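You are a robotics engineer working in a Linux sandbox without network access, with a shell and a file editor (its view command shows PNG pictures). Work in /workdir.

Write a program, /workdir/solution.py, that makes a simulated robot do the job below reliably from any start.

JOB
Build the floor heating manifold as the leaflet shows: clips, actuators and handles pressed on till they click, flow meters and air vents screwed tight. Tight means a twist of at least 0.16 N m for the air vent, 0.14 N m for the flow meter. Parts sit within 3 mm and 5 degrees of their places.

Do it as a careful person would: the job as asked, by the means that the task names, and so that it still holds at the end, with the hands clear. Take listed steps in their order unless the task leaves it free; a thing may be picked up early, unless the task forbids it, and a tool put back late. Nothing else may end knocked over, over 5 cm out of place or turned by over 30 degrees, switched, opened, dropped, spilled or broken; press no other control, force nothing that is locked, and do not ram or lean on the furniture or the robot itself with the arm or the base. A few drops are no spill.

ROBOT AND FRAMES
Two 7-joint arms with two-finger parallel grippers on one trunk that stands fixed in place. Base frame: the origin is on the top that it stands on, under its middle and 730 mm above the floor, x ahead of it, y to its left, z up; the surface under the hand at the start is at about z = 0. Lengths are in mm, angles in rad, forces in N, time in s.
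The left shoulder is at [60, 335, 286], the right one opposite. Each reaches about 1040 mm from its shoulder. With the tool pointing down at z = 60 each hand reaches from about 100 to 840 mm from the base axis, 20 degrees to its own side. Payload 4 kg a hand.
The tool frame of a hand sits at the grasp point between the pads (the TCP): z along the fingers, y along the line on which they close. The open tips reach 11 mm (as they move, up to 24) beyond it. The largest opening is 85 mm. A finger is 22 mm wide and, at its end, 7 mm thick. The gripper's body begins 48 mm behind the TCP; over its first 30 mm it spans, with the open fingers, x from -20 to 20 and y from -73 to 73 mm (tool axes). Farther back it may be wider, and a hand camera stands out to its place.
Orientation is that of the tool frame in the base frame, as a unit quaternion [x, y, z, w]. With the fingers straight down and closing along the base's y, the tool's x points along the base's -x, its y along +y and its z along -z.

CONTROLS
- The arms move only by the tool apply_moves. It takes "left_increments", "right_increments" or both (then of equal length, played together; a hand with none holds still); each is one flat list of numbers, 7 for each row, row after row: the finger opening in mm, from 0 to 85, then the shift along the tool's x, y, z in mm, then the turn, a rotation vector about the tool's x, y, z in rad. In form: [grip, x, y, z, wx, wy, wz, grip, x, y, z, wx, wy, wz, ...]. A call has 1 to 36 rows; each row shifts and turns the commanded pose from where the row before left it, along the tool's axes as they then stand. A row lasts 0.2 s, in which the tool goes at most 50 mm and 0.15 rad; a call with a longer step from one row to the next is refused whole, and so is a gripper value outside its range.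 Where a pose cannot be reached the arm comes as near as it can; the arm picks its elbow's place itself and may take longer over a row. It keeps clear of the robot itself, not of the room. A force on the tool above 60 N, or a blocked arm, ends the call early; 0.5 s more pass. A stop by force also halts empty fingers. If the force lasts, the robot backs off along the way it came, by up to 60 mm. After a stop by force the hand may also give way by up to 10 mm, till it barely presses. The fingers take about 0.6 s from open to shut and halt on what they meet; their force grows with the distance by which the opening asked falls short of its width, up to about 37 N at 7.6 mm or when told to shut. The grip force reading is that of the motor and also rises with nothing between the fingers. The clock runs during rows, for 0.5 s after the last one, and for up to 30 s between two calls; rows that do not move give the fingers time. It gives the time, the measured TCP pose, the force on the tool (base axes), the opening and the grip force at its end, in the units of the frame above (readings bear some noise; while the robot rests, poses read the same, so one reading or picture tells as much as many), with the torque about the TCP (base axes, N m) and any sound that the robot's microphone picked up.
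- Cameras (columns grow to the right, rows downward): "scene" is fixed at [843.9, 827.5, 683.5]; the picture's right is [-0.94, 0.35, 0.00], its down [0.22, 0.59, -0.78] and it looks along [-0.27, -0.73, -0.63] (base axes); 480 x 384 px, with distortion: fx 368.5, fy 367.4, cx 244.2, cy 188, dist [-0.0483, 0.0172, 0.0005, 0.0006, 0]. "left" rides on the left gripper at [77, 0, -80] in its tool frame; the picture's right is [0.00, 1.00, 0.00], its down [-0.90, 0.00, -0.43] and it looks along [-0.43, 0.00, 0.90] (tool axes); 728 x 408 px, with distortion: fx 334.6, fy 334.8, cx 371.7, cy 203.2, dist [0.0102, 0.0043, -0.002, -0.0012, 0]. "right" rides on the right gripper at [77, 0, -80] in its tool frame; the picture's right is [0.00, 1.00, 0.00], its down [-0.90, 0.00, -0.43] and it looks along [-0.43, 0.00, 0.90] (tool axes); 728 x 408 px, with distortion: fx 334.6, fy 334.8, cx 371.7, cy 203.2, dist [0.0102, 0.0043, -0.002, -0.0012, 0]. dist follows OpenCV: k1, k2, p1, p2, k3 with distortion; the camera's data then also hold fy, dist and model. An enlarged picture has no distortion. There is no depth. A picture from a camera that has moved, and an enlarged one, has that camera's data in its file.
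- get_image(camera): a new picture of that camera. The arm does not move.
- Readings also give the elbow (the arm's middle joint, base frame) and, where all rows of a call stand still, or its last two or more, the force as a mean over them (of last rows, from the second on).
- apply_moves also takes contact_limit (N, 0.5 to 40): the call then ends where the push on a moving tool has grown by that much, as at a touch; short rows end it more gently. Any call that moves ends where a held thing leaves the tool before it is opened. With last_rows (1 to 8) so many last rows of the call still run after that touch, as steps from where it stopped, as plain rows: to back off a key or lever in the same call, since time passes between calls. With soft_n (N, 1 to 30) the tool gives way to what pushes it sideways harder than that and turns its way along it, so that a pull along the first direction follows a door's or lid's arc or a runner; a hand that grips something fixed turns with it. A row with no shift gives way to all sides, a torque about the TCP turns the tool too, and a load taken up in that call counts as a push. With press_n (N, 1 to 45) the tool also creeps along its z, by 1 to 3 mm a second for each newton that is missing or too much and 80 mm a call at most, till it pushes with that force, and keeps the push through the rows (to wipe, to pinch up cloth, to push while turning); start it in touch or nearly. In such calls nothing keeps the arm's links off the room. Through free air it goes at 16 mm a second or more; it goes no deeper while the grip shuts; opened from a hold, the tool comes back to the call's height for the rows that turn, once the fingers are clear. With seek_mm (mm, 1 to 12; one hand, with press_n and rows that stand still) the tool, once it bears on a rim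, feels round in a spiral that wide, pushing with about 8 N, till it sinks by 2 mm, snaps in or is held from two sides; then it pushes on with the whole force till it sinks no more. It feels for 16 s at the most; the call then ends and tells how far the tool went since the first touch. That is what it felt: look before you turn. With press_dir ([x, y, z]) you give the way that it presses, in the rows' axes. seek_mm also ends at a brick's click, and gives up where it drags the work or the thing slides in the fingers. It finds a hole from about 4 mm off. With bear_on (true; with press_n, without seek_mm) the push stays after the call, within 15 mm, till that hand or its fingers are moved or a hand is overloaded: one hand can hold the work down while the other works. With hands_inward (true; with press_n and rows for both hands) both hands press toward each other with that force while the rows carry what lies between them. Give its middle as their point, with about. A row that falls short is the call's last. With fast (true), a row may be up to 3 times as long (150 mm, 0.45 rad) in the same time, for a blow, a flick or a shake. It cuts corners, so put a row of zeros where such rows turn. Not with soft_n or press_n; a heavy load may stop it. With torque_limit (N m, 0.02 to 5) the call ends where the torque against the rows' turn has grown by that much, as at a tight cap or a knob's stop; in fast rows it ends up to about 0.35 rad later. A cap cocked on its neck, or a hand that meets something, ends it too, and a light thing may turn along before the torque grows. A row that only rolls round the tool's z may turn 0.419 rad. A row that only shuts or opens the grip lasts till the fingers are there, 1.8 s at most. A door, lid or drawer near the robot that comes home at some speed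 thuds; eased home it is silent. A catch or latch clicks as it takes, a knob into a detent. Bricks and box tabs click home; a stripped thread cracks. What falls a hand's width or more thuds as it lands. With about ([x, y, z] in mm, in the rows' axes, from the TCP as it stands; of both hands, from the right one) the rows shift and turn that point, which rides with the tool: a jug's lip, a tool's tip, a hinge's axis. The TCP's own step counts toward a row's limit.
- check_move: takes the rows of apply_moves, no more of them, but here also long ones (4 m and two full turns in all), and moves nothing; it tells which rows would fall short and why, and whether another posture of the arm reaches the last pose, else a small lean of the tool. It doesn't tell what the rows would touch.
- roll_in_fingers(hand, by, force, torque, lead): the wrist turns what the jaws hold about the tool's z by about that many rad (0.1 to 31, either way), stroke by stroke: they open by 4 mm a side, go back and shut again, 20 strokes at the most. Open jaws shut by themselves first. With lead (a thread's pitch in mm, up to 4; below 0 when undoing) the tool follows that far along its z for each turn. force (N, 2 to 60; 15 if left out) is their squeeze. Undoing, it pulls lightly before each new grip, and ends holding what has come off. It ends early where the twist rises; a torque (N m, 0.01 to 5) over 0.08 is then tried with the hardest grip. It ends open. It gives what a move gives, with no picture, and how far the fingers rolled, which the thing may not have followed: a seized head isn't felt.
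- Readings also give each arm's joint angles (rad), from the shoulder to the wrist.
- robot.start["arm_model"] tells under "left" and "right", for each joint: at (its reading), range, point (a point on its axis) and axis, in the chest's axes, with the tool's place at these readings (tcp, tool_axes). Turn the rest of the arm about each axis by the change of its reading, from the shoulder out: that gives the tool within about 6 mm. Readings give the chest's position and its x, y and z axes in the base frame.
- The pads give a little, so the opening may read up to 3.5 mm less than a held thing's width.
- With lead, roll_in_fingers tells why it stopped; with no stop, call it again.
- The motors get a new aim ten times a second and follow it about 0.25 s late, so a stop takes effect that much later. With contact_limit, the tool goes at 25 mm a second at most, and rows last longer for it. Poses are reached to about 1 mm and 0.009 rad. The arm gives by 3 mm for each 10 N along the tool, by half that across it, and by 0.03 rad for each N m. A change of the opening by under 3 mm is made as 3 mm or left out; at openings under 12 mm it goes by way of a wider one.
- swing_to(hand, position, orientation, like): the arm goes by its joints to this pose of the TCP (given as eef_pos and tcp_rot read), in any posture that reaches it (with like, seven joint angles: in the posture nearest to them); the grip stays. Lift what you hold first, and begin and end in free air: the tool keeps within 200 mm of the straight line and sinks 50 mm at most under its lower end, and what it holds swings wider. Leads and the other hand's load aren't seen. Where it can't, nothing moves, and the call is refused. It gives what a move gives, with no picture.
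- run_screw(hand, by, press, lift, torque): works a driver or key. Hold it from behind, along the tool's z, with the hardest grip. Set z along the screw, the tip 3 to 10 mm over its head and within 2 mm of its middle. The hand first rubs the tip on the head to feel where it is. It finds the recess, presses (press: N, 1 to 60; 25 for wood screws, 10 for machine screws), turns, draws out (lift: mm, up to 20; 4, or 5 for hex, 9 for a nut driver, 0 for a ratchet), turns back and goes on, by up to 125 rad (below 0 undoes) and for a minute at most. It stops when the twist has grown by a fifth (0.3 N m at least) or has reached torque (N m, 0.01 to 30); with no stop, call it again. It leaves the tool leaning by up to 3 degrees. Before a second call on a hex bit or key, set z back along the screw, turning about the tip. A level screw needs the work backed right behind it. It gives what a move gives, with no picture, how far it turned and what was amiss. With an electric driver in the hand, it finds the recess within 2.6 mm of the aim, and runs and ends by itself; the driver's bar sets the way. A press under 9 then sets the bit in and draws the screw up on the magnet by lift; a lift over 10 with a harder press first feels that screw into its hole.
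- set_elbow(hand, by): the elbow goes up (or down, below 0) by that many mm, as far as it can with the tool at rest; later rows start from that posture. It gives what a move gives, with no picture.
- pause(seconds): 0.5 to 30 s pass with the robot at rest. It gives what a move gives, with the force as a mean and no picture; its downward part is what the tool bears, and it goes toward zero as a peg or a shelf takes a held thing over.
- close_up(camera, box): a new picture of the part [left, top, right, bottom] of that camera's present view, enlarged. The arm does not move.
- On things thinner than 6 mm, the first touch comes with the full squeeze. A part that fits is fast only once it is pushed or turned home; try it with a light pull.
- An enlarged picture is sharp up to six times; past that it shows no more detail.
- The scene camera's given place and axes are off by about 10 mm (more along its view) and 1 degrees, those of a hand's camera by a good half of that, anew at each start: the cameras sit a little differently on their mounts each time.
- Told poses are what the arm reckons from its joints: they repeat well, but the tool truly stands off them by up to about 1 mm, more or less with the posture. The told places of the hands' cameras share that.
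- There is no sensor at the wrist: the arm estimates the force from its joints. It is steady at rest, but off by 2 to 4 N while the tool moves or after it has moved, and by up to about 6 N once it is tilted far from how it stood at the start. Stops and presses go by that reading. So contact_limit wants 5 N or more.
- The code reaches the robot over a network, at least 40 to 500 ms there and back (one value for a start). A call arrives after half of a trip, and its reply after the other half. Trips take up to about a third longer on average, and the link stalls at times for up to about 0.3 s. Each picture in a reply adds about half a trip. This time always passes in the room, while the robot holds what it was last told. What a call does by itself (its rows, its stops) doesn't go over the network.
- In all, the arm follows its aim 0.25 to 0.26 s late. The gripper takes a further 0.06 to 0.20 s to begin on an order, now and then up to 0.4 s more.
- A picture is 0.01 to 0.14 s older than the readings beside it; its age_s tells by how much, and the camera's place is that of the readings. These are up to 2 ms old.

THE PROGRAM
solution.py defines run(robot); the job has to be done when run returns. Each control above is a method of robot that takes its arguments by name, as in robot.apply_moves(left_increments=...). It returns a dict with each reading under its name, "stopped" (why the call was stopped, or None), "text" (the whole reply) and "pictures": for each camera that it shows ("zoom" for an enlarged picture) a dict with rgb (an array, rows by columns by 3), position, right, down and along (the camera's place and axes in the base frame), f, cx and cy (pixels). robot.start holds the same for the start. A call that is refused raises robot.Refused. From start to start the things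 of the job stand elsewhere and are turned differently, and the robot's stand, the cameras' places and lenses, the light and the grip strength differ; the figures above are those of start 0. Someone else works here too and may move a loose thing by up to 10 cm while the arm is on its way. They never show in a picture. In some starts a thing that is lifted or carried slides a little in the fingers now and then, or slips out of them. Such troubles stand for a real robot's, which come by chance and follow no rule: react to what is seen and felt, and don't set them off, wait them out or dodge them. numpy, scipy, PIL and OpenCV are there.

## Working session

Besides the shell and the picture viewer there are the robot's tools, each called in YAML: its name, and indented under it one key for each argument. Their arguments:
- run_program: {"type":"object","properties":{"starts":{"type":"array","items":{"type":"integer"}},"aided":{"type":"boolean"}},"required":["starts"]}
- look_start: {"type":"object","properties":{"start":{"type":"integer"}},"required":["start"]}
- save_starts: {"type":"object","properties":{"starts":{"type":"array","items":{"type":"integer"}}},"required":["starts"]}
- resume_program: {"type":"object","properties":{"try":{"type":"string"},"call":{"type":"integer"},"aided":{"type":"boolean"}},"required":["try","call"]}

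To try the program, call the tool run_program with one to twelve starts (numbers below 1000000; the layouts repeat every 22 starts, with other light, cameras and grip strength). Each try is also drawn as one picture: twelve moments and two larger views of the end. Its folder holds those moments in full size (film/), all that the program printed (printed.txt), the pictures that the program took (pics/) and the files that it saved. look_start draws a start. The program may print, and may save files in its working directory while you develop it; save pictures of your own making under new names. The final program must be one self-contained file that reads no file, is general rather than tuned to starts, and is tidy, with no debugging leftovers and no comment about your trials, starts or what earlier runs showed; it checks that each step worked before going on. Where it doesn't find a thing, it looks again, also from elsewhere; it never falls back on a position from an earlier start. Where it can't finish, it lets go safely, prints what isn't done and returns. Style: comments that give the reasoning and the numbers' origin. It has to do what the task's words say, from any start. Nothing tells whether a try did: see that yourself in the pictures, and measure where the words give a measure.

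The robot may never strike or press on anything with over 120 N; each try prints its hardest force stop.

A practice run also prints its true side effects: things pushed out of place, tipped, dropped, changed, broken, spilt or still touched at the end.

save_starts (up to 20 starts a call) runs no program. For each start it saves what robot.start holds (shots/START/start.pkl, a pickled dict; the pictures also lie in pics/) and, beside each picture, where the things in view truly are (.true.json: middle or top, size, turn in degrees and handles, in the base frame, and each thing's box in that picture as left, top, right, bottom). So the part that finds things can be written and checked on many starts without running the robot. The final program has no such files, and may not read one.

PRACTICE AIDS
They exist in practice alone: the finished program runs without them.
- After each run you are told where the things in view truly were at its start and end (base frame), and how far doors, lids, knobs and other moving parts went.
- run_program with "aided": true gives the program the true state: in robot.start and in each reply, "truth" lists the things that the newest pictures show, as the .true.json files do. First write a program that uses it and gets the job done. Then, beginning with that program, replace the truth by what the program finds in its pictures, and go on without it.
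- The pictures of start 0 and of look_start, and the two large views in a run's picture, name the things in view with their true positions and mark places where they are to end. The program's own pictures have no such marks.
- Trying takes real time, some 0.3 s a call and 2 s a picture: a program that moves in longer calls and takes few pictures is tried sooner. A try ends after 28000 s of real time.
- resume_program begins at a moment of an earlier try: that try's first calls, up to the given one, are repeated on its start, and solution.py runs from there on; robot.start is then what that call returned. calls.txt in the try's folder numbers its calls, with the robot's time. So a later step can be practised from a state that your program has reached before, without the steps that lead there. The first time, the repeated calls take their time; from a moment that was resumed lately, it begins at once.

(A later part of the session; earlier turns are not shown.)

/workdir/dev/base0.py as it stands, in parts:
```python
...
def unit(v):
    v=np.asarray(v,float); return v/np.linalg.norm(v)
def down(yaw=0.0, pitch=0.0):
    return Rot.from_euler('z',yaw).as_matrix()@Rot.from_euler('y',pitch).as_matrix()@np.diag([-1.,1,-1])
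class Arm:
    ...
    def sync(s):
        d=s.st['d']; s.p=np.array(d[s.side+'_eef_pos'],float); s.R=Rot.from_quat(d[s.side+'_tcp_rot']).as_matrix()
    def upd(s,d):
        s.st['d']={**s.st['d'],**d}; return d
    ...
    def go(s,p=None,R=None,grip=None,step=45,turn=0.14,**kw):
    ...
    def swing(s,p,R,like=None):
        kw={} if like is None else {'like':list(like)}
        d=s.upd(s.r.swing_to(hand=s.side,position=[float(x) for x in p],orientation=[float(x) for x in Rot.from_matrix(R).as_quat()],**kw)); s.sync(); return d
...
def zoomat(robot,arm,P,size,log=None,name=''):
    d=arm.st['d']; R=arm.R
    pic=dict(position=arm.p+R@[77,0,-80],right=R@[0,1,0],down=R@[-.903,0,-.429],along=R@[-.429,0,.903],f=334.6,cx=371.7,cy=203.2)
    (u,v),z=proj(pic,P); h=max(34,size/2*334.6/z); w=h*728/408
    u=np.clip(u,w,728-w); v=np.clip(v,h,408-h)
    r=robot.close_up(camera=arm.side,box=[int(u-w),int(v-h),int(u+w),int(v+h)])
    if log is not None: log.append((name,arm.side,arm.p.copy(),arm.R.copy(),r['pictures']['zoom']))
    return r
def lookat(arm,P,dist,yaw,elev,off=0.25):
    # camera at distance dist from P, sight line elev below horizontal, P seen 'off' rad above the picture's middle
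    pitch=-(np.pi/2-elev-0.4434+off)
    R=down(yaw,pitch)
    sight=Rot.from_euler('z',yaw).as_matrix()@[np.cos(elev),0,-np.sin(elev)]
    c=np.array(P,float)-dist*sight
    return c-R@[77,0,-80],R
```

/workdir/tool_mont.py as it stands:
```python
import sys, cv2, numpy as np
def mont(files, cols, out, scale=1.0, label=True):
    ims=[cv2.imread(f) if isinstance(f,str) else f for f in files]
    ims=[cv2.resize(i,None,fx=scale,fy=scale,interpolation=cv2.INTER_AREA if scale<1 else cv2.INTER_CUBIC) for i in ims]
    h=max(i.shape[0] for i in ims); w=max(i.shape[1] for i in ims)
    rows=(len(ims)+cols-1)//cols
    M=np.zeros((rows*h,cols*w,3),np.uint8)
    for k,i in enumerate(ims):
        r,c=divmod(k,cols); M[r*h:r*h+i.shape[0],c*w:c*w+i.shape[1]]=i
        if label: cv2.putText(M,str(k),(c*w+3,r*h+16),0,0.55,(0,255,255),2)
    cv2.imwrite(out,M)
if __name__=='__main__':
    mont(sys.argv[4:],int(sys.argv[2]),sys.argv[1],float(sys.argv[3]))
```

View /workdir/v/m1.png

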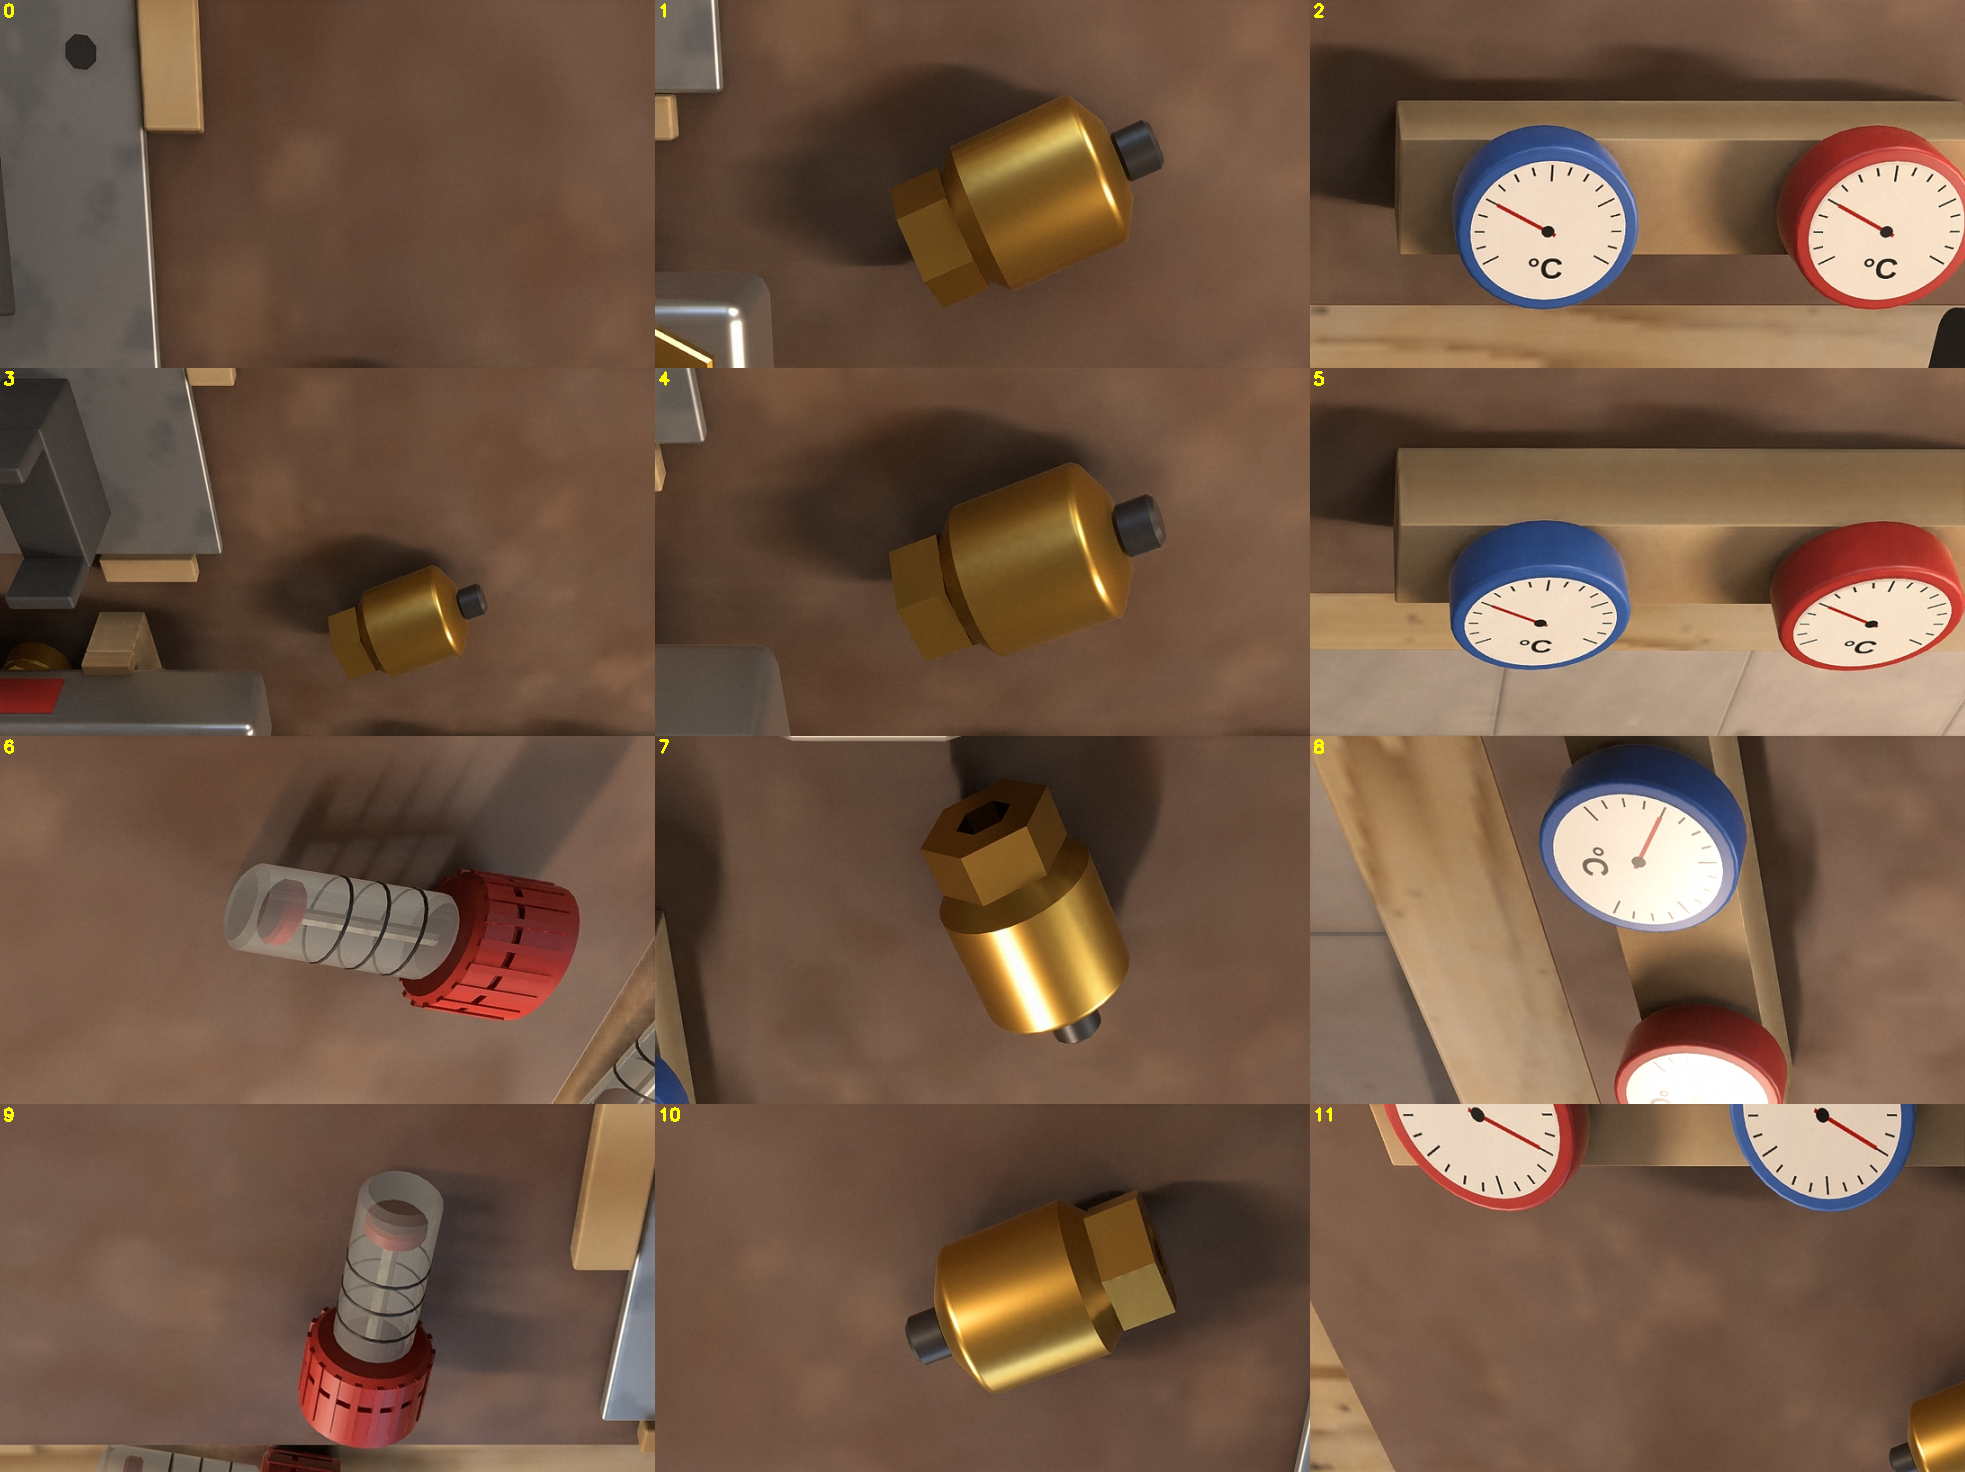

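View /workdir/v/m2.png

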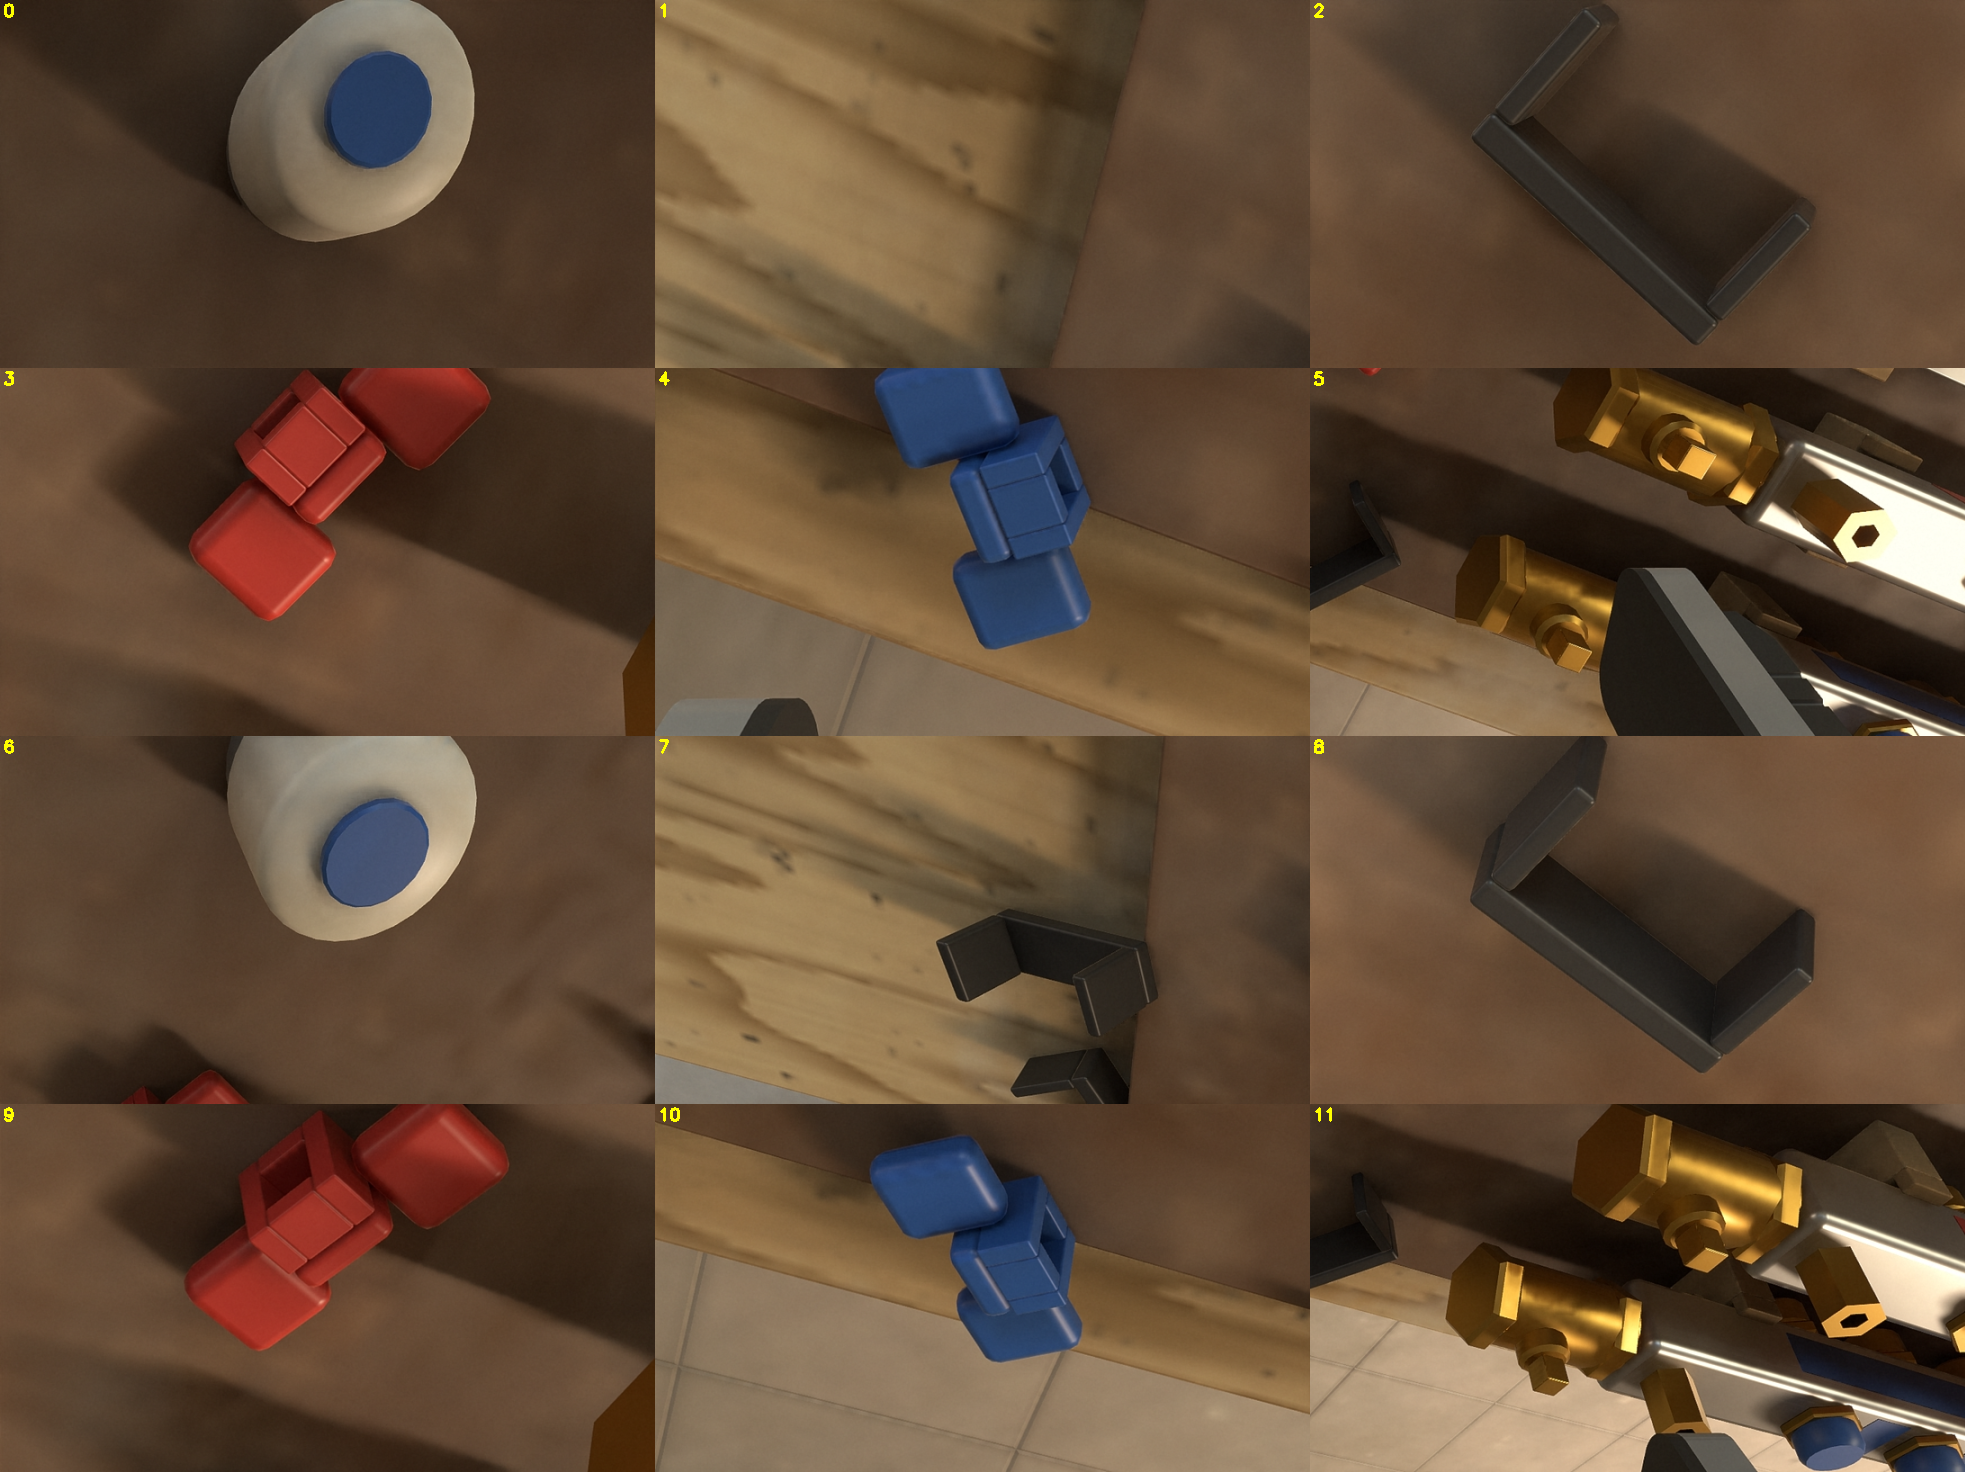

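```bash
cd /workdir; python3 - <<'E'
import pickle,cv2
from tool_mont import mont
log=pickle.load(open('runs/006_start0/geo.pkl','rb'))
im=lambda i:log[i][4]['rgb'][:,:,::-1].copy()
mont([im(i) for i in (54,55,57,58,59,14,19,9,34)],3,'v/m1.png',0.9)
print({k:v for k,v in log[55][4].items() if k!='rgb'})
print({k:v for k,v in log[54][4].items() if k!='rgb'})
E
```

```text
{'position': array([477.9, -29.2, 325. ]), 'right': array([-0.5666,  0.824 , -0.0034]), 'down': array([0.7504, 0.5177, 0.4111]), 'along': array([ 0.3405,  0.2304, -0.9116]), 'f': 1173.9, 'cx': 334.4, 'cy': 710.0, 'age_s': 0.027}
{'position': array([477.9, -29.1, 325. ]), 'right': array([-0.5667,  0.8239, -0.0034]), 'down': array([0.7504, 0.5178, 0.411 ]), 'along': array([ 0.3404,  0.2304, -0.9116]), 'f': 334.6, 'cx': 371.7, 'cy': 203.2, 'fy': 334.8, 'dist': array([ 0.0102,  0.0043, -0.002 , -0.0012,  0.    ]), 'model': 'radial', 'age_s': 0.038}
```

View /workdir/v/m1.png

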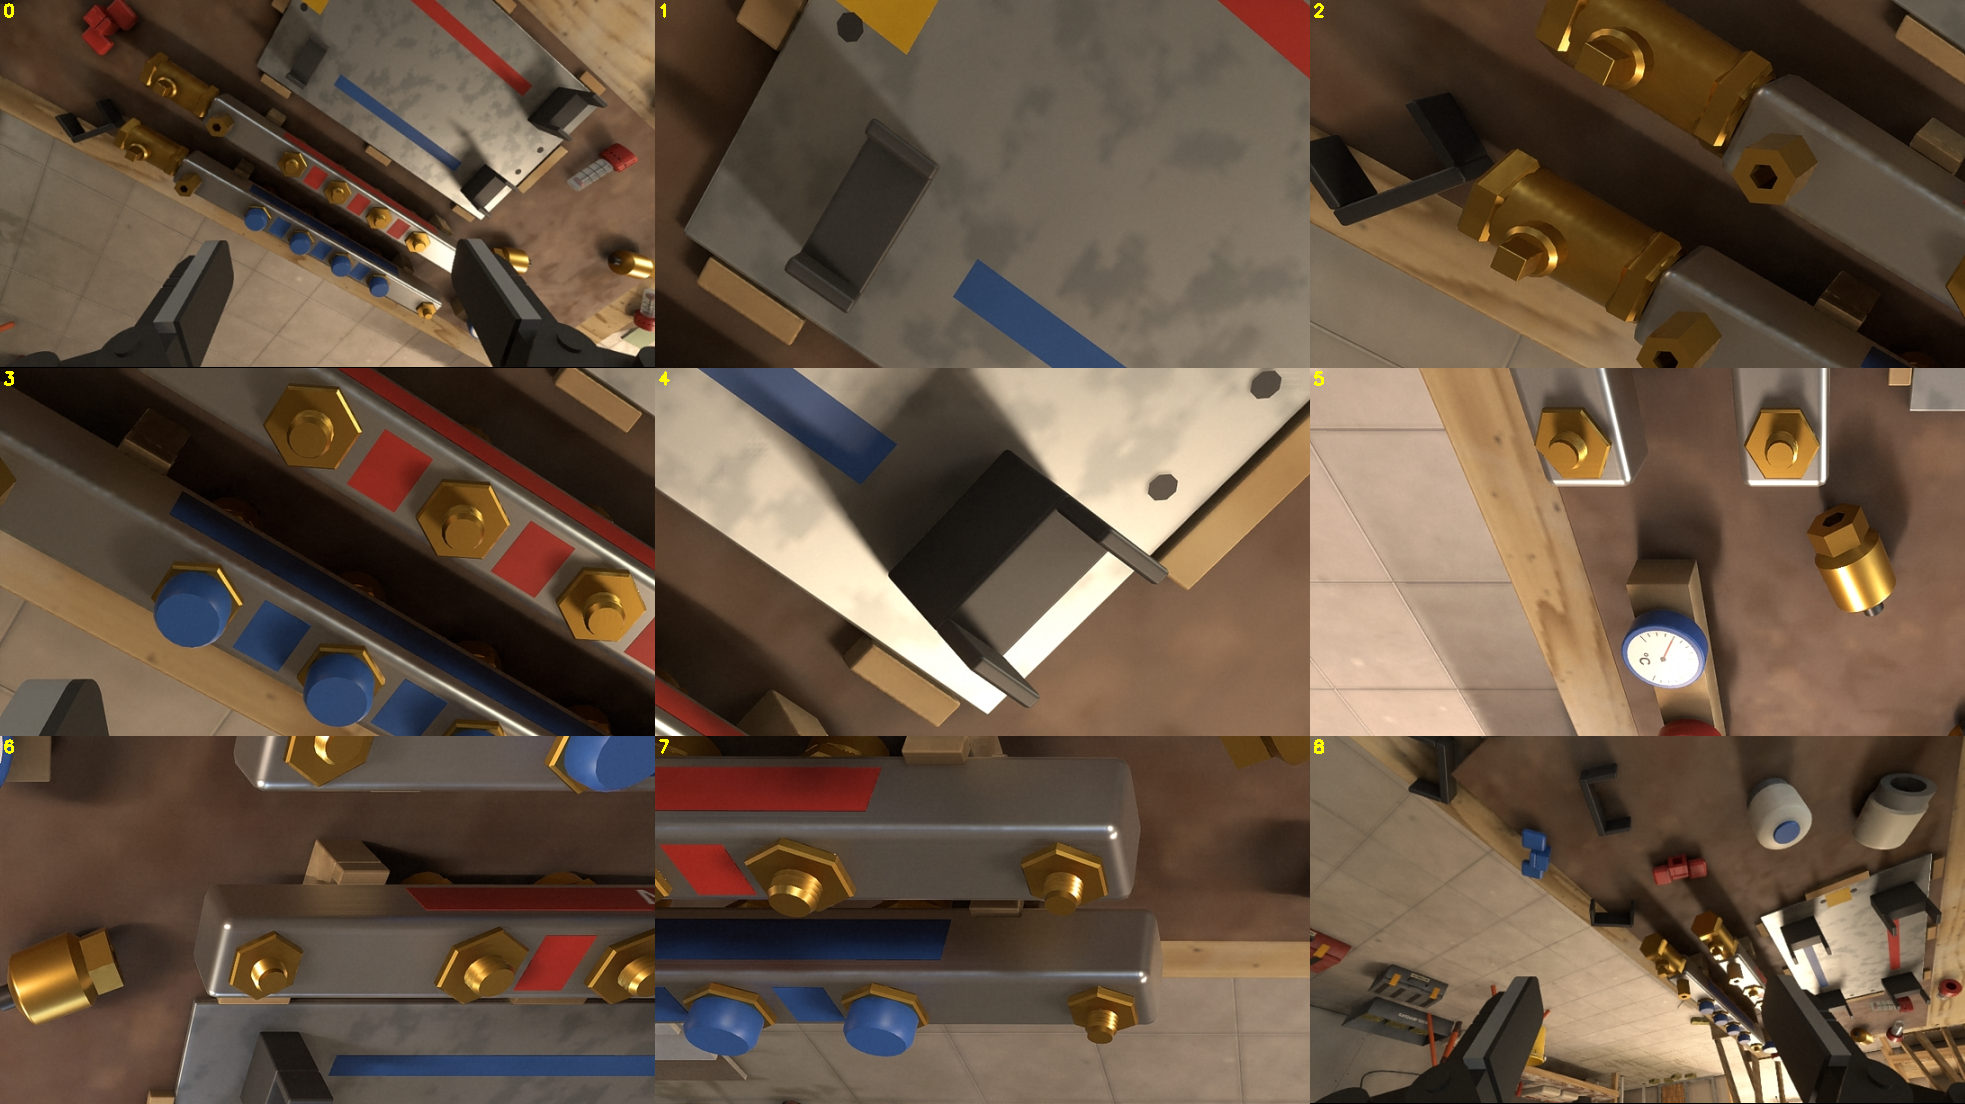

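```bash
cd /workdir
python3 - <<'E'
import pickle,numpy as np
from scipy.spatial.transform import Rotation as Rot
np.set_printoptions(precision=3,suppress=True,linewidth=150)
for s in (0,6):
  d=pickle.load(open(f'/workdir/shots/{s}/start.pkl','rb'))
  for side in ('left','right'):
    m=d['arm_model'][side]
    P=np.array(m['point']);A=np.array(m['axis']);tcp=np.array(m['tcp']);T=np.array(m['tool_axes']).T
    # go to zero configuration
    pts=np.vstack([P,tcp]); ax=A.copy()
    for j in range(7):
        R=Rot.from_rotvec(-m['at'][j]*ax[j]/np.linalg.norm(ax[j])).as_matrix()
        pts[j+1:]=(pts[j+1:]-pts[j])@R.T+pts[j]; ax[j+1:]=ax[j+1:]@R.T; T=R@T
    print(side); print(np.hstack([pts[:7],ax])); print(pts[7]); print(T)
E
pip list 2>/dev/null | head -40; which gcc g++ cc
```

```text
left
[[  60.     330.    -128.3      0.       0.      -1.   ]
 [  59.988  335.401    0.       0.       1.       0.   ]
 [  59.946  341.744  210.375   -0.      -0.       1.   ]
 [  59.96   335.351  420.757   -0.       1.       0.   ]
 [  59.933  329.011  629.204   -0.      -0.       1.   ]
 [  59.925  328.831  735.165   -0.       1.       0.   ]
 [  59.914  328.658  902.565   -0.      -0.       1.   ]]
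[  59.882  328.695 1044.665]
[[-1. -0. -0.]
 [ 0. -1. -0.]
 [-0. -0.  1.]]
right
[[  60.    -330.    -128.3      0.       0.       1.   ]
 [  60.015 -335.401    0.       0.       1.       0.   ]
 [  59.969 -341.714  210.447   -0.      -0.      -1.   ]
 [  59.997 -335.349  420.761    0.       1.      -0.   ]
 [  59.941 -328.966  629.188   -0.      -0.      -1.   ]
 [  60.008 -328.838  735.128    0.       1.       0.   ]
 [  60.045 -328.625  902.528   -0.      -0.      -1.   ]]
[  60.113 -328.58  1044.628]
[[-1. -0.  0.]
 [ 0. -1.  0.]
 [ 0.  0.  1.]]
left
[[  60.     330.    -128.3      0.       0.      -1.   ]
 [  59.977  335.404    0.       0.       1.       0.   ]
 [  60.036  341.705  210.399    0.       0.       1.   ]
 [  60.011  335.296  420.783   -0.       1.       0.   ]
 [  59.984  328.932  629.179    0.      -0.       1.   ]
 [  60.056  328.786  735.105    0.       1.      -0.   ]
 [  60.056  328.636  902.505    0.       0.       1.   ]]
[  60.103  328.689 1044.605]
[[-1.  0.  0.]
 [-0. -1.  0.]
 [ 0.  0.  1.]]
right
[[  60.    -330.    -128.3      0.       0.       1.   ]
 [  60.016 -335.334    0.       0.       1.       0.   ]
 [  59.916 -341.756  210.409    0.      -0.      -1.   ]
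 [  59.98  -335.425  420.834    0.       1.      -0.   ]
 [  60.076 -329.067  629.233    0.       0.      -1.   ]
 [  59.979 -328.902  735.159   -0.       1.      -0.   ]
 [  59.925 -328.691  902.659    0.       0.      -1.   ]]
[  59.837 -328.62  1044.659]
[[-1.  0. -0.]
 [-0. -1. -0.]
 [-0. -0.  1.]]which: no gcc in (/usr/local/sbin:/usr/local/bin:/usr/sbin:/usr/bin:/sbin:/bin)
which: no g++ in (/usr/local/sbin:/usr/local/bin:/usr/sbin:/usr/bin:/sbin:/bin)
which: no cc in (/usr/local/sbin:/usr/local/bin:/usr/sbin:/usr/bin:/sbin:/bin)
```

```bash
cd /workdir; cat >> dev/base0.py <<'E'
UPPER,FORE,HAND=420.8,314.4,309.5
LIM_LO=np.array([-3.054,-2.199,-3.054,0.035,-3.054,-2.042,-3.054]); LIM_HI=np.array([3.054,2.199,3.054,2.531,3.054,2.042,3.054])
def zyz(M):
    return np.stack([np.arctan2(M[...,1,2],M[...,0,2]),np.arccos(np.clip(M[...,2,2],-1,1)),np.arctan2(M[...,2,1],-M[...,2,0])],-1)
def wrap(a): return (a+np.pi)%(2*np.pi)-np.pi
def ik(side,p,R,sw=np.radians(np.arange(-75,76,15))):
    sg=1 if side=='left' else -1
    s=np.array([60,335*sg,286.]); w=p-HAND*R[:,2]; d=w-s; D=np.linalg.norm(d); d=d/D
    c=(D*D-UPPER**2-FORE**2)/(2*UPPER*FORE)
    if abs(c)>1: return np.zeros((0,7)),np.zeros(0)
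    a=(D*D+UPPER**2-FORE**2)/(2*D); r=np.sqrt(UPPER**2-a*a)
    up=unit(np.array([0,0,1.])-d[2]*d); out=np.cross(up,d)*sg
    e=s+a*d+r*(np.cos(sw)[:,None]*up+np.sin(sw)[:,None]*out)
    u=(e-s)/UPPER; v=(w-e)/FORE; n=np.cross(u,v); n/=np.linalg.norm(n,axis=1,keepdims=True)
    A=zyz(np.stack([np.cross(n,u),n,u],-1)); F=np.stack([np.cross(n,v),n,v],-1)
    B=zyz(F.transpose(0,2,1)@R@np.diag([-1,-1,1.]))
    q=[np.column_stack([A,np.full(len(sw),np.arccos(c)),b]) for b in (B,wrap(B*[1,-1,1]+[np.pi,0,np.pi]))]
    q=np.vstack(q)*np.array([-sg,1,sg,1,sg,1,sg])
    return q,np.minimum(q-LIM_LO,LIM_HI-q).min(1)
def best_q(side,p,R,cur):
    q,m=ik(side,np.array(p,float),R)
    sw=np.abs(np.tile(np.radians(np.arange(-75,76,15)),2)-0.15)
    cost=10*np.maximum(0,0.35-m)+sw+0.1*np.abs(q-cur).sum(1)+100*(m<0.03)+0.5*(q[:,5]<0)
    return q[np.argmin(cost)],m[np.argmin(cost)]
def fly(A,p,R):
    q,m=best_q(A.side,p,R,np.array(A.st['d'][A.side+'_joint angles']))
    t=A.st['d']['clock']
    try: d=A.swing(p,R,q)
    except Exception as e:
        print('refused',e,np.round(q,2),m); return None
    print(A.side,np.round(p),'err',np.round(A.p-p,1),'dq',np.round(d[A.side+'_joint angles']-q,2),'t',round(d['clock']-t,1),d['stopped'])
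    return d
E
cat dev/base0.py > solution.py; cat >> solution.py <<'E'
def run(robot):
    st={'d':robot.start}; log=[]
    L=Arm(robot,'left',st); R=Arm(robot,'right',st)
    def shot(A,targets):
        r=robot.get_image(camera=A.side); log.append(('full',A.side,A.p.copy(),A.R.copy(),r['pictures'][A.side]))
        for n,Q,s in targets: zoomat(robot,A,Q,s,log,n)
    def view(A,P,dist,yaw,elev,targets,off=0.15):
        p,Rm=lookat(A,P,dist,yaw,np.radians(elev),off)
        if fly(A,p,Rm) is None: return
        A.upd(robot.pause(seconds=0.5)); A.sync()
        shot(A,targets)
    # gripper geometry: left looks at right
    fly(R,np.array([500,-150,250.]),down(0))
    G=[500,-150,320]
    view(L,G,400,-np.pi/2,0,[('g',G,220)],0.1)
    for yaw,w in ((-np.pi/2,85),(-np.pi/2,40),(-np.pi/2,0)):
        R.grip=w; R.go(); R.go(); fly(R,np.array([500,-150,250.]),down(yaw)); print(st['d']['right_opening'])
        log.append(('rpose','right',R.p.copy(),R.R.copy(),None))
        zoomat(robot,L,[500,-150,290],140,log,'g')
    R.grip=85; R.go()
    fly(R,np.array([450,-380,330.]),down(-0.5))
    tp=[('sadA',[415,-45,50],110),('sadB',[500,-45,50],110),('sadC',[415,170,50],110),('sadD',[500,170,50],110),('valve',[615,-100,60],120),('mid',[615,20,60],120),('end',[615,160,60],120)]
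    view(L,[520,50,30],380,0,80,tp)
    view(L,[520,50,30],380,np.pi/2,80,tp)
    view(L,[520,50,30],380,np.pi,55,tp)
    view(L,[520,50,30],400,-np.pi/2,45,tp)
    view(L,[560,50,30],380,0,55,tp)
    fly(L,np.array([450,380,330.]),down(0.5))
    tr=[('act',[485,-222,40],70),('act2',[497,-413,19],70),('act3',[400,-170,34],70),('act4',[400,-310,34],70),('clip',[593,-297,24],70),('hred',[590,-195,24],70),('hblue',[690,-290,24],70),('valve',[615,-110,60],110)]
    view(R,[520,-280,30],380,0,80,tr)
    view(R,[520,-280,30],380,-np.pi/2,65,tr)
    view(R,[520,-280,30],380,-np.pi,65,tr)
    view(R,[520,-280,30],380,np.pi/2,50,tr)
    pickle.dump(log,open('geo.pkl','wb'))
E
python3 - <<'E'
exec(open('/workdir/dev/base0.py').read())
np.set_printoptions(precision=2,suppress=True)
print(best_q('left',[430.7,160.9,337.6],down(0),np.zeros(7)))
print(best_q('right',[434.2,-151.2,265.9],down(0),np.zeros(7)))
E
```

```text
(array([ 0.44,  0.24, -0.  ,  1.49,  0.  ,  1.42,  2.7 ]), np.float64(0.3514831678390462))
(array([-0.03,  0.35, -0.66,  1.64,  0.23,  1.23,  2.46]), np.float64(0.5982673165597951))
```

run_program:
  starts: [0]
  aided: true

```text
start 0: the program crashed; ended at 53 s after 39 calls; force stops 0; side effects: none; picture: runs/007_start0/film.png
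truly, at the start (base frame, mm): flow bar middle [582.0, 40.0, 52.0], turned 90.0 degrees; dial thermometer middle [642.0, 383.0, 36.0], turned 90.0 degrees; return bar middle [648.0, 40.0, 52.0], turned 90.0 degrees; dial thermometer middle [642.0, 313.0, 36.0], turned 90.0 degrees; saddle clip middle [623.0, -399.0, 22.0], turned 18.0 degrees; saddle clip middle [692.0, -388.0, 9.0], turned 155.0 degrees; saddle clip middle [593.0, -297.0, 24.0], turned -21.0 degrees; saddle clip middle [672.0, -190.0, 24.0], turned 29.0 degrees; flow meter middle [333.0, 303.0, 11.0], turned 172.0 degrees; flow meter middle [508.0, 519.0, 11.0], turned -48.0 degrees; flow meter middle [421.0, 269.0, 26.0], turned -43.0 degrees; flow meter middle [412.0, 416.0, 26.0], turned -175.0 degrees; air vent middle [554.0, 279.0, 30.0], turned -159.0 degrees; air vent middle [477.0, 402.0, 30.0], turned -158.0 degrees; loop actuator middle [485.0, -222.0, 40.0], turned 90.0 degrees; loop actuator middle [497.0, -413.0, 19.0], turned -87.0 degrees
truly, at the end (base frame, mm): flow bar middle [582.0, 40.0, 52.0], turned 90.0 degrees; dial thermometer middle [642.0, 383.0, 36.0], turned 90.0 degrees; return bar middle [648.0, 40.0, 52.0], turned 90.0 degrees; dial thermometer middle [642.0, 313.0, 36.0], turned 90.0 degrees; saddle clip middle [623.0, -399.0, 22.0], turned 18.0 degrees; saddle clip middle [692.0, -388.0, 9.0], turned 155.0 degrees; saddle clip middle [593.0, -297.0, 24.0], turned -21.0 degrees; saddle clip middle [672.0, -190.0, 24.0], turned 29.0 degrees; flow meter middle [333.0, 303.0, 11.0], turned 172.0 degrees; flow meter middle [508.0, 519.0, 11.0], turned -48.0 degrees; flow meter middle [421.0, 269.0, 26.0], turned -43.0 degrees; flow meter middle [412.0, 416.0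, 26.0], turned -175.0 degrees; air vent middle [554.0, 279.0, 30.0], turned -159.0 degrees; air vent middle [477.0, 402.0, 30.0], turned -158.0 degrees; loop actuator middle [485.0, -222.0, 40.0], turned 90.0 degrees; loop actuator middle [497.0, -413.0, 19.0], turned -87.0 degrees
right [ 500. -150.  250.] err [ 0.1  0.4 -0.5] dq [-0.02  0.02 -0.02 -0.01  0.01  0.    0.  ] t 1.2 None
left [500. 149. 366.] err [0.  0.2 0. ] dq [ 0.02  0.01  0.04 -0.02 -0.    0.03  0.02] t 11.1 None
right [ 500. -150.  250.] err [-0.2 -0.1 -0.2] dq [ 0.    0.01  0.02 -0.01 -0.   -0.    0.02] t 5.3 None
85.2
right [ 500. -150.  250.] err [-0.1 -0.1 -0.3] dq [ 0.    0.01  0.02 -0.01 -0.   -0.    0.02] t 0.7 None
39.6
right [ 500. -150.  250.] err [-0.1 -0.1 -0.3] dq [ 0.    0.01  0.02 -0.01 -0.   -0.    0.02] t 0.8 None
0.0
right [ 450. -380.  330.] err [ 0.2 -0.7  0.1] dq [ 0.02  0.02  0.04 -0.02  0.01 -0.    0.02] t 5.3 None
left [521.  50. 316.] err [ 0.  -0.3  0.2] dq [-0.01  0.01 -0.01  0.    0.01 -0.    0.  ] t 10.8 None
left [520.  51. 316.] err [-0.2 -0.1  0. ] dq [ 0.    0.01  0.02 -0.   -0.   -0.    0.01] t 6.0 None
Traceback (most recent call last):
  File "solution.py", line 108, in run
    view(L,[520,50,30],380,np.pi,55,tp)
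    ~~~~^^^^^^^^^^^^^^^^^^^^^^^^^^^^^^^
  File "solution.py", line 92, in view
    if fly(A,p,Rm) is None: return
       ~~~^^^^^^^^
  File "solution.py", line 77, in fly
    q,m=best_q(A.side,p,R,np.array(A.st['d'][A.side+'_joint angles']))
        ~~~~~~^^^^^^^^^^^^^^^^^^^^^^^^^^^^^^^^^^^^^^^^^^^^^^^^^^^^^^^^
  File "solution.py", line 74, in best_q
    cost=10*np.maximum(0,0.35-m)+sw+0.1*np.abs(q-cur).sum(1)+100*(m<0.03)+0.5*(q[:,5]<0)
         ~~~~~~~~~~~~~~~~~~~~~~~^~~
ValueError: operands could not be broadcast together with shapes (0,) (22,)
```

```bash
cd /workdir; python3 - <<'E'
for f in ('dev/base0.py','solution.py'):
    s=open(f).read()
    s=s.replace("    q,m=ik(side,np.array(p,float),R)\n","    q,m=ik(side,np.array(p,float),R)\n    if not len(q): return None,-1\n")
    s=s.replace("    t=A.st['d']['clock']\n","    if m<0.02: print('no ik',p); return None\n    t=A.st['d']['clock']\n")
    s=s.replace("np.pi,55,tp","np.pi,65,tp")
    open(f,'w').write(s)
E
```

```text
(no output)
```

run_program:
  starts: [0]
  aided: true

```text
start 0: the program ran to its end; ended at 102 s after 114 calls; force stops 0; side effects: none; picture: runs/008_start0/film.png
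truly, at the start (base frame, mm): flow bar middle [582.0, 40.0, 52.0], turned 90.0 degrees; dial thermometer middle [642.0, 383.0, 36.0], turned 90.0 degrees; return bar middle [648.0, 40.0, 52.0], turned 90.0 degrees; dial thermometer middle [642.0, 313.0, 36.0], turned 90.0 degrees; saddle clip middle [623.0, -399.0, 22.0], turned 18.0 degrees; saddle clip middle [692.0, -388.0, 9.0], turned 155.0 degrees; saddle clip middle [593.0, -297.0, 24.0], turned -21.0 degrees; saddle clip middle [672.0, -190.0, 24.0], turned 29.0 degrees; flow meter middle [333.0, 303.0, 11.0], turned 172.0 degrees; flow meter middle [508.0, 519.0, 11.0], turned -48.0 degrees; flow meter middle [421.0, 269.0, 26.0], turned -43.0 degrees; flow meter middle [412.0, 416.0, 26.0], turned -175.0 degrees; air vent middle [554.0, 279.0, 30.0], turned -159.0 degrees; air vent middle [477.0, 402.0, 30.0], turned -158.0 degrees; loop actuator middle [485.0, -222.0, 40.0], turned 90.0 degrees; loop actuator middle [497.0, -413.0, 19.0], turned -87.0 degrees
truly, at the end (base frame, mm): flow bar middle [582.0, 40.0, 52.0], turned 90.0 degrees; dial thermometer middle [642.0, 383.0, 36.0], turned 90.0 degrees; return bar middle [648.0, 40.0, 52.0], turned 90.0 degrees; dial thermometer middle [642.0, 313.0, 36.0], turned 90.0 degrees; saddle clip middle [623.0, -399.0, 22.0], turned 18.0 degrees; saddle clip middle [692.0, -388.0, 9.0], turned 155.0 degrees; saddle clip middle [593.0, -297.0, 24.0], turned -21.0 degrees; saddle clip middle [672.0, -190.0, 24.0], turned 29.0 degrees; flow meter middle [333.0, 303.0, 11.0], turned 172.0 degrees; flow meter middle [508.0, 519.0, 11.0], turned -48.0 degrees; flow meter middle [421.0, 269.0, 26.0], turned -43.0 degrees; flow meter middle [412.0, 416.0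, 26.0], turned -175.0 degrees; air vent middle [554.0, 279.0, 30.0], turned -159.0 degrees; air vent middle [477.0, 402.0, 30.0], turned -158.0 degrees; loop actuator middle [485.0, -222.0, 40.0], turned 90.0 degrees; loop actuator middle [497.0, -413.0, 19.0], turned -87.0 degrees
right [ 500. -150.  250.] err [ 0.1 -0.3 -0.6] dq [-0.02  0.02 -0.01 -0.01  0.01  0.    0.01] t 1.2 None
left [500. 149. 366.] err [-0.1  0.2 -0.3] dq [ 0.01  0.01  0.04 -0.01 -0.    0.02  0.01] t 11.1 None
right [ 500. -150.  250.] err [-0.2  0.1 -0.4] dq [-0.    0.01  0.01 -0.01  0.   -0.    0.02] t 5.3 None
85.2
right [ 500. -150.  250.] err [-0.3  0.  -0.2] dq [-0.    0.01  0.01 -0.01  0.   -0.    0.02] t 0.8 None
39.6
right [ 500. -150.  250.] err [-0.3  0.  -0.3] dq [-0.    0.01  0.01 -0.01  0.   -0.    0.02] t 0.8 None
0.0
right [ 450. -380.  330.] err [-0.1 -0.4  0. ] dq [ 0.01  0.02  0.03 -0.02  0.   -0.    0.02] t 5.3 None
left [521.  50. 316.] err [-0.4  0.6  0.1] dq [-0.02  0.   -0.01  0.01  0.   -0.01  0.  ] t 10.8 None
left [520.  51. 316.] err [-0.1 -0.2 -0.2] dq [-0.01  0.01  0.01 -0.   -0.   -0.    0.01] t 6.1 None
left [593.  50. 306.] err [-0.3  0.1  0.3] dq [-0.   -0.01  0.06  0.03 -0.05 -0.02  0.02] t 5.7 None
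left [520. 227. 279.] err [0.1 0.4 0.1] dq [-0.   -0.    0.01 -0.   -0.    0.01  0.02] t 4.3 None
left [440.  50. 289.] err [-0.1  0.1 -0. ] dq [-0.02  0.02 -0.01 -0.01  0.01 -0.    0.  ] t 11.1 None
left [450. 380. 330.] err [-0.4  0.3  0.1] dq [ 0.02  0.02  0.03 -0.02  0.01  0.    0.02] t 3.9 None
right [ 521. -280.  316.] err [0.1 0.2 0. ] dq [ 0.01  0.02  0.02 -0.02  0.    0.    0.01] t 1.7 None
right [ 520. -207.  306.] err [-0.4  0.3 -0.1] dq [ 0.01  0.01  0.03 -0.01 -0.01 -0.    0.02] t 6.3 None
right [ 593. -280.  306.] err [-0.1  0.   0.3] dq [-0.02 -0.   -0.02  0.    0.01  0.    0.01] t 4.7 None
right [ 520. -422.  278.] err [ 0.1 -0.2  0.5] dq [ 0.    0.    0.03 -0.01 -0.01  0.01  0.02] t 4.3 None
```

```bash
cd /workdir; python3 - <<'E'
import pickle,cv2
from tool_mont import mont
log=pickle.load(open('runs/008_start0/geo.pkl','rb'))
print([(i,l[0]) for i,l in enumerate(log)])
im=lambda i:log[i][4]['rgb'][:,:,::-1].copy()
mont([im(i) for i in (0,1,3,5,7)],2,'v/m1.png',1)
E
```

```text
[(0, 'full'), (1, 'g'), (2, 'rpose'), (3, 'g'), (4, 'rpose'), (5, 'g'), (6, 'rpose'), (7, 'g'), (8, 'full'), (9, 'sadA'), (10, 'sadB'), (11, 'sadC'), (12, 'sadD'), (13, 'valve'), (14, 'mid'), (15, 'end'), (16, 'full'), (17, 'sadA'), (18, 'sadB'), (19, 'sadC'), (20, 'sadD'), (21, 'valve'), (22, 'mid'), (23, 'end'), (24, 'full'), (25, 'sadA'), (26, 'sadB'), (27, 'sadC'), (28, 'sadD'), (29, 'valve'), (30, 'mid'), (31, 'end'), (32, 'full'), (33, 'sadA'), (34, 'sadB'), (35, 'sadC'), (36, 'sadD'), (37, 'valve'), (38, 'mid'), (39, 'end'), (40, 'full'), (41, 'sadA'), (42, 'sadB'), (43, 'sadC'), (44, 'sadD'), (45, 'valve'), (46, 'mid'), (47, 'end'), (48, 'full'), (49, 'act'), (50, 'act2'), (51, 'act3'), (52, 'act4'), (53, 'clip'), (54, 'hred'), (55, 'hblue'), (56, 'valve'), (57, 'full'),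 (58, 'act'), (59, 'act2'), (60, 'act3'), (61, 'act4'), (62, 'clip'), (63, 'hred'), (64, 'hblue'), (65, 'valve'), (66, 'full'), (67, 'act'), (68, 'act2'), (69, 'act3'), (70, 'act4'), (71, 'clip'), (72, 'hred'), (73, 'hblue'), (74, 'valve'), (75, 'full'), (76, 'act'), (77, 'act2'), (78, 'act3'), (79, 'act4'), (80, 'clip'), (81, 'hred'), (82, 'hblue'), (83, 'valve')]
```

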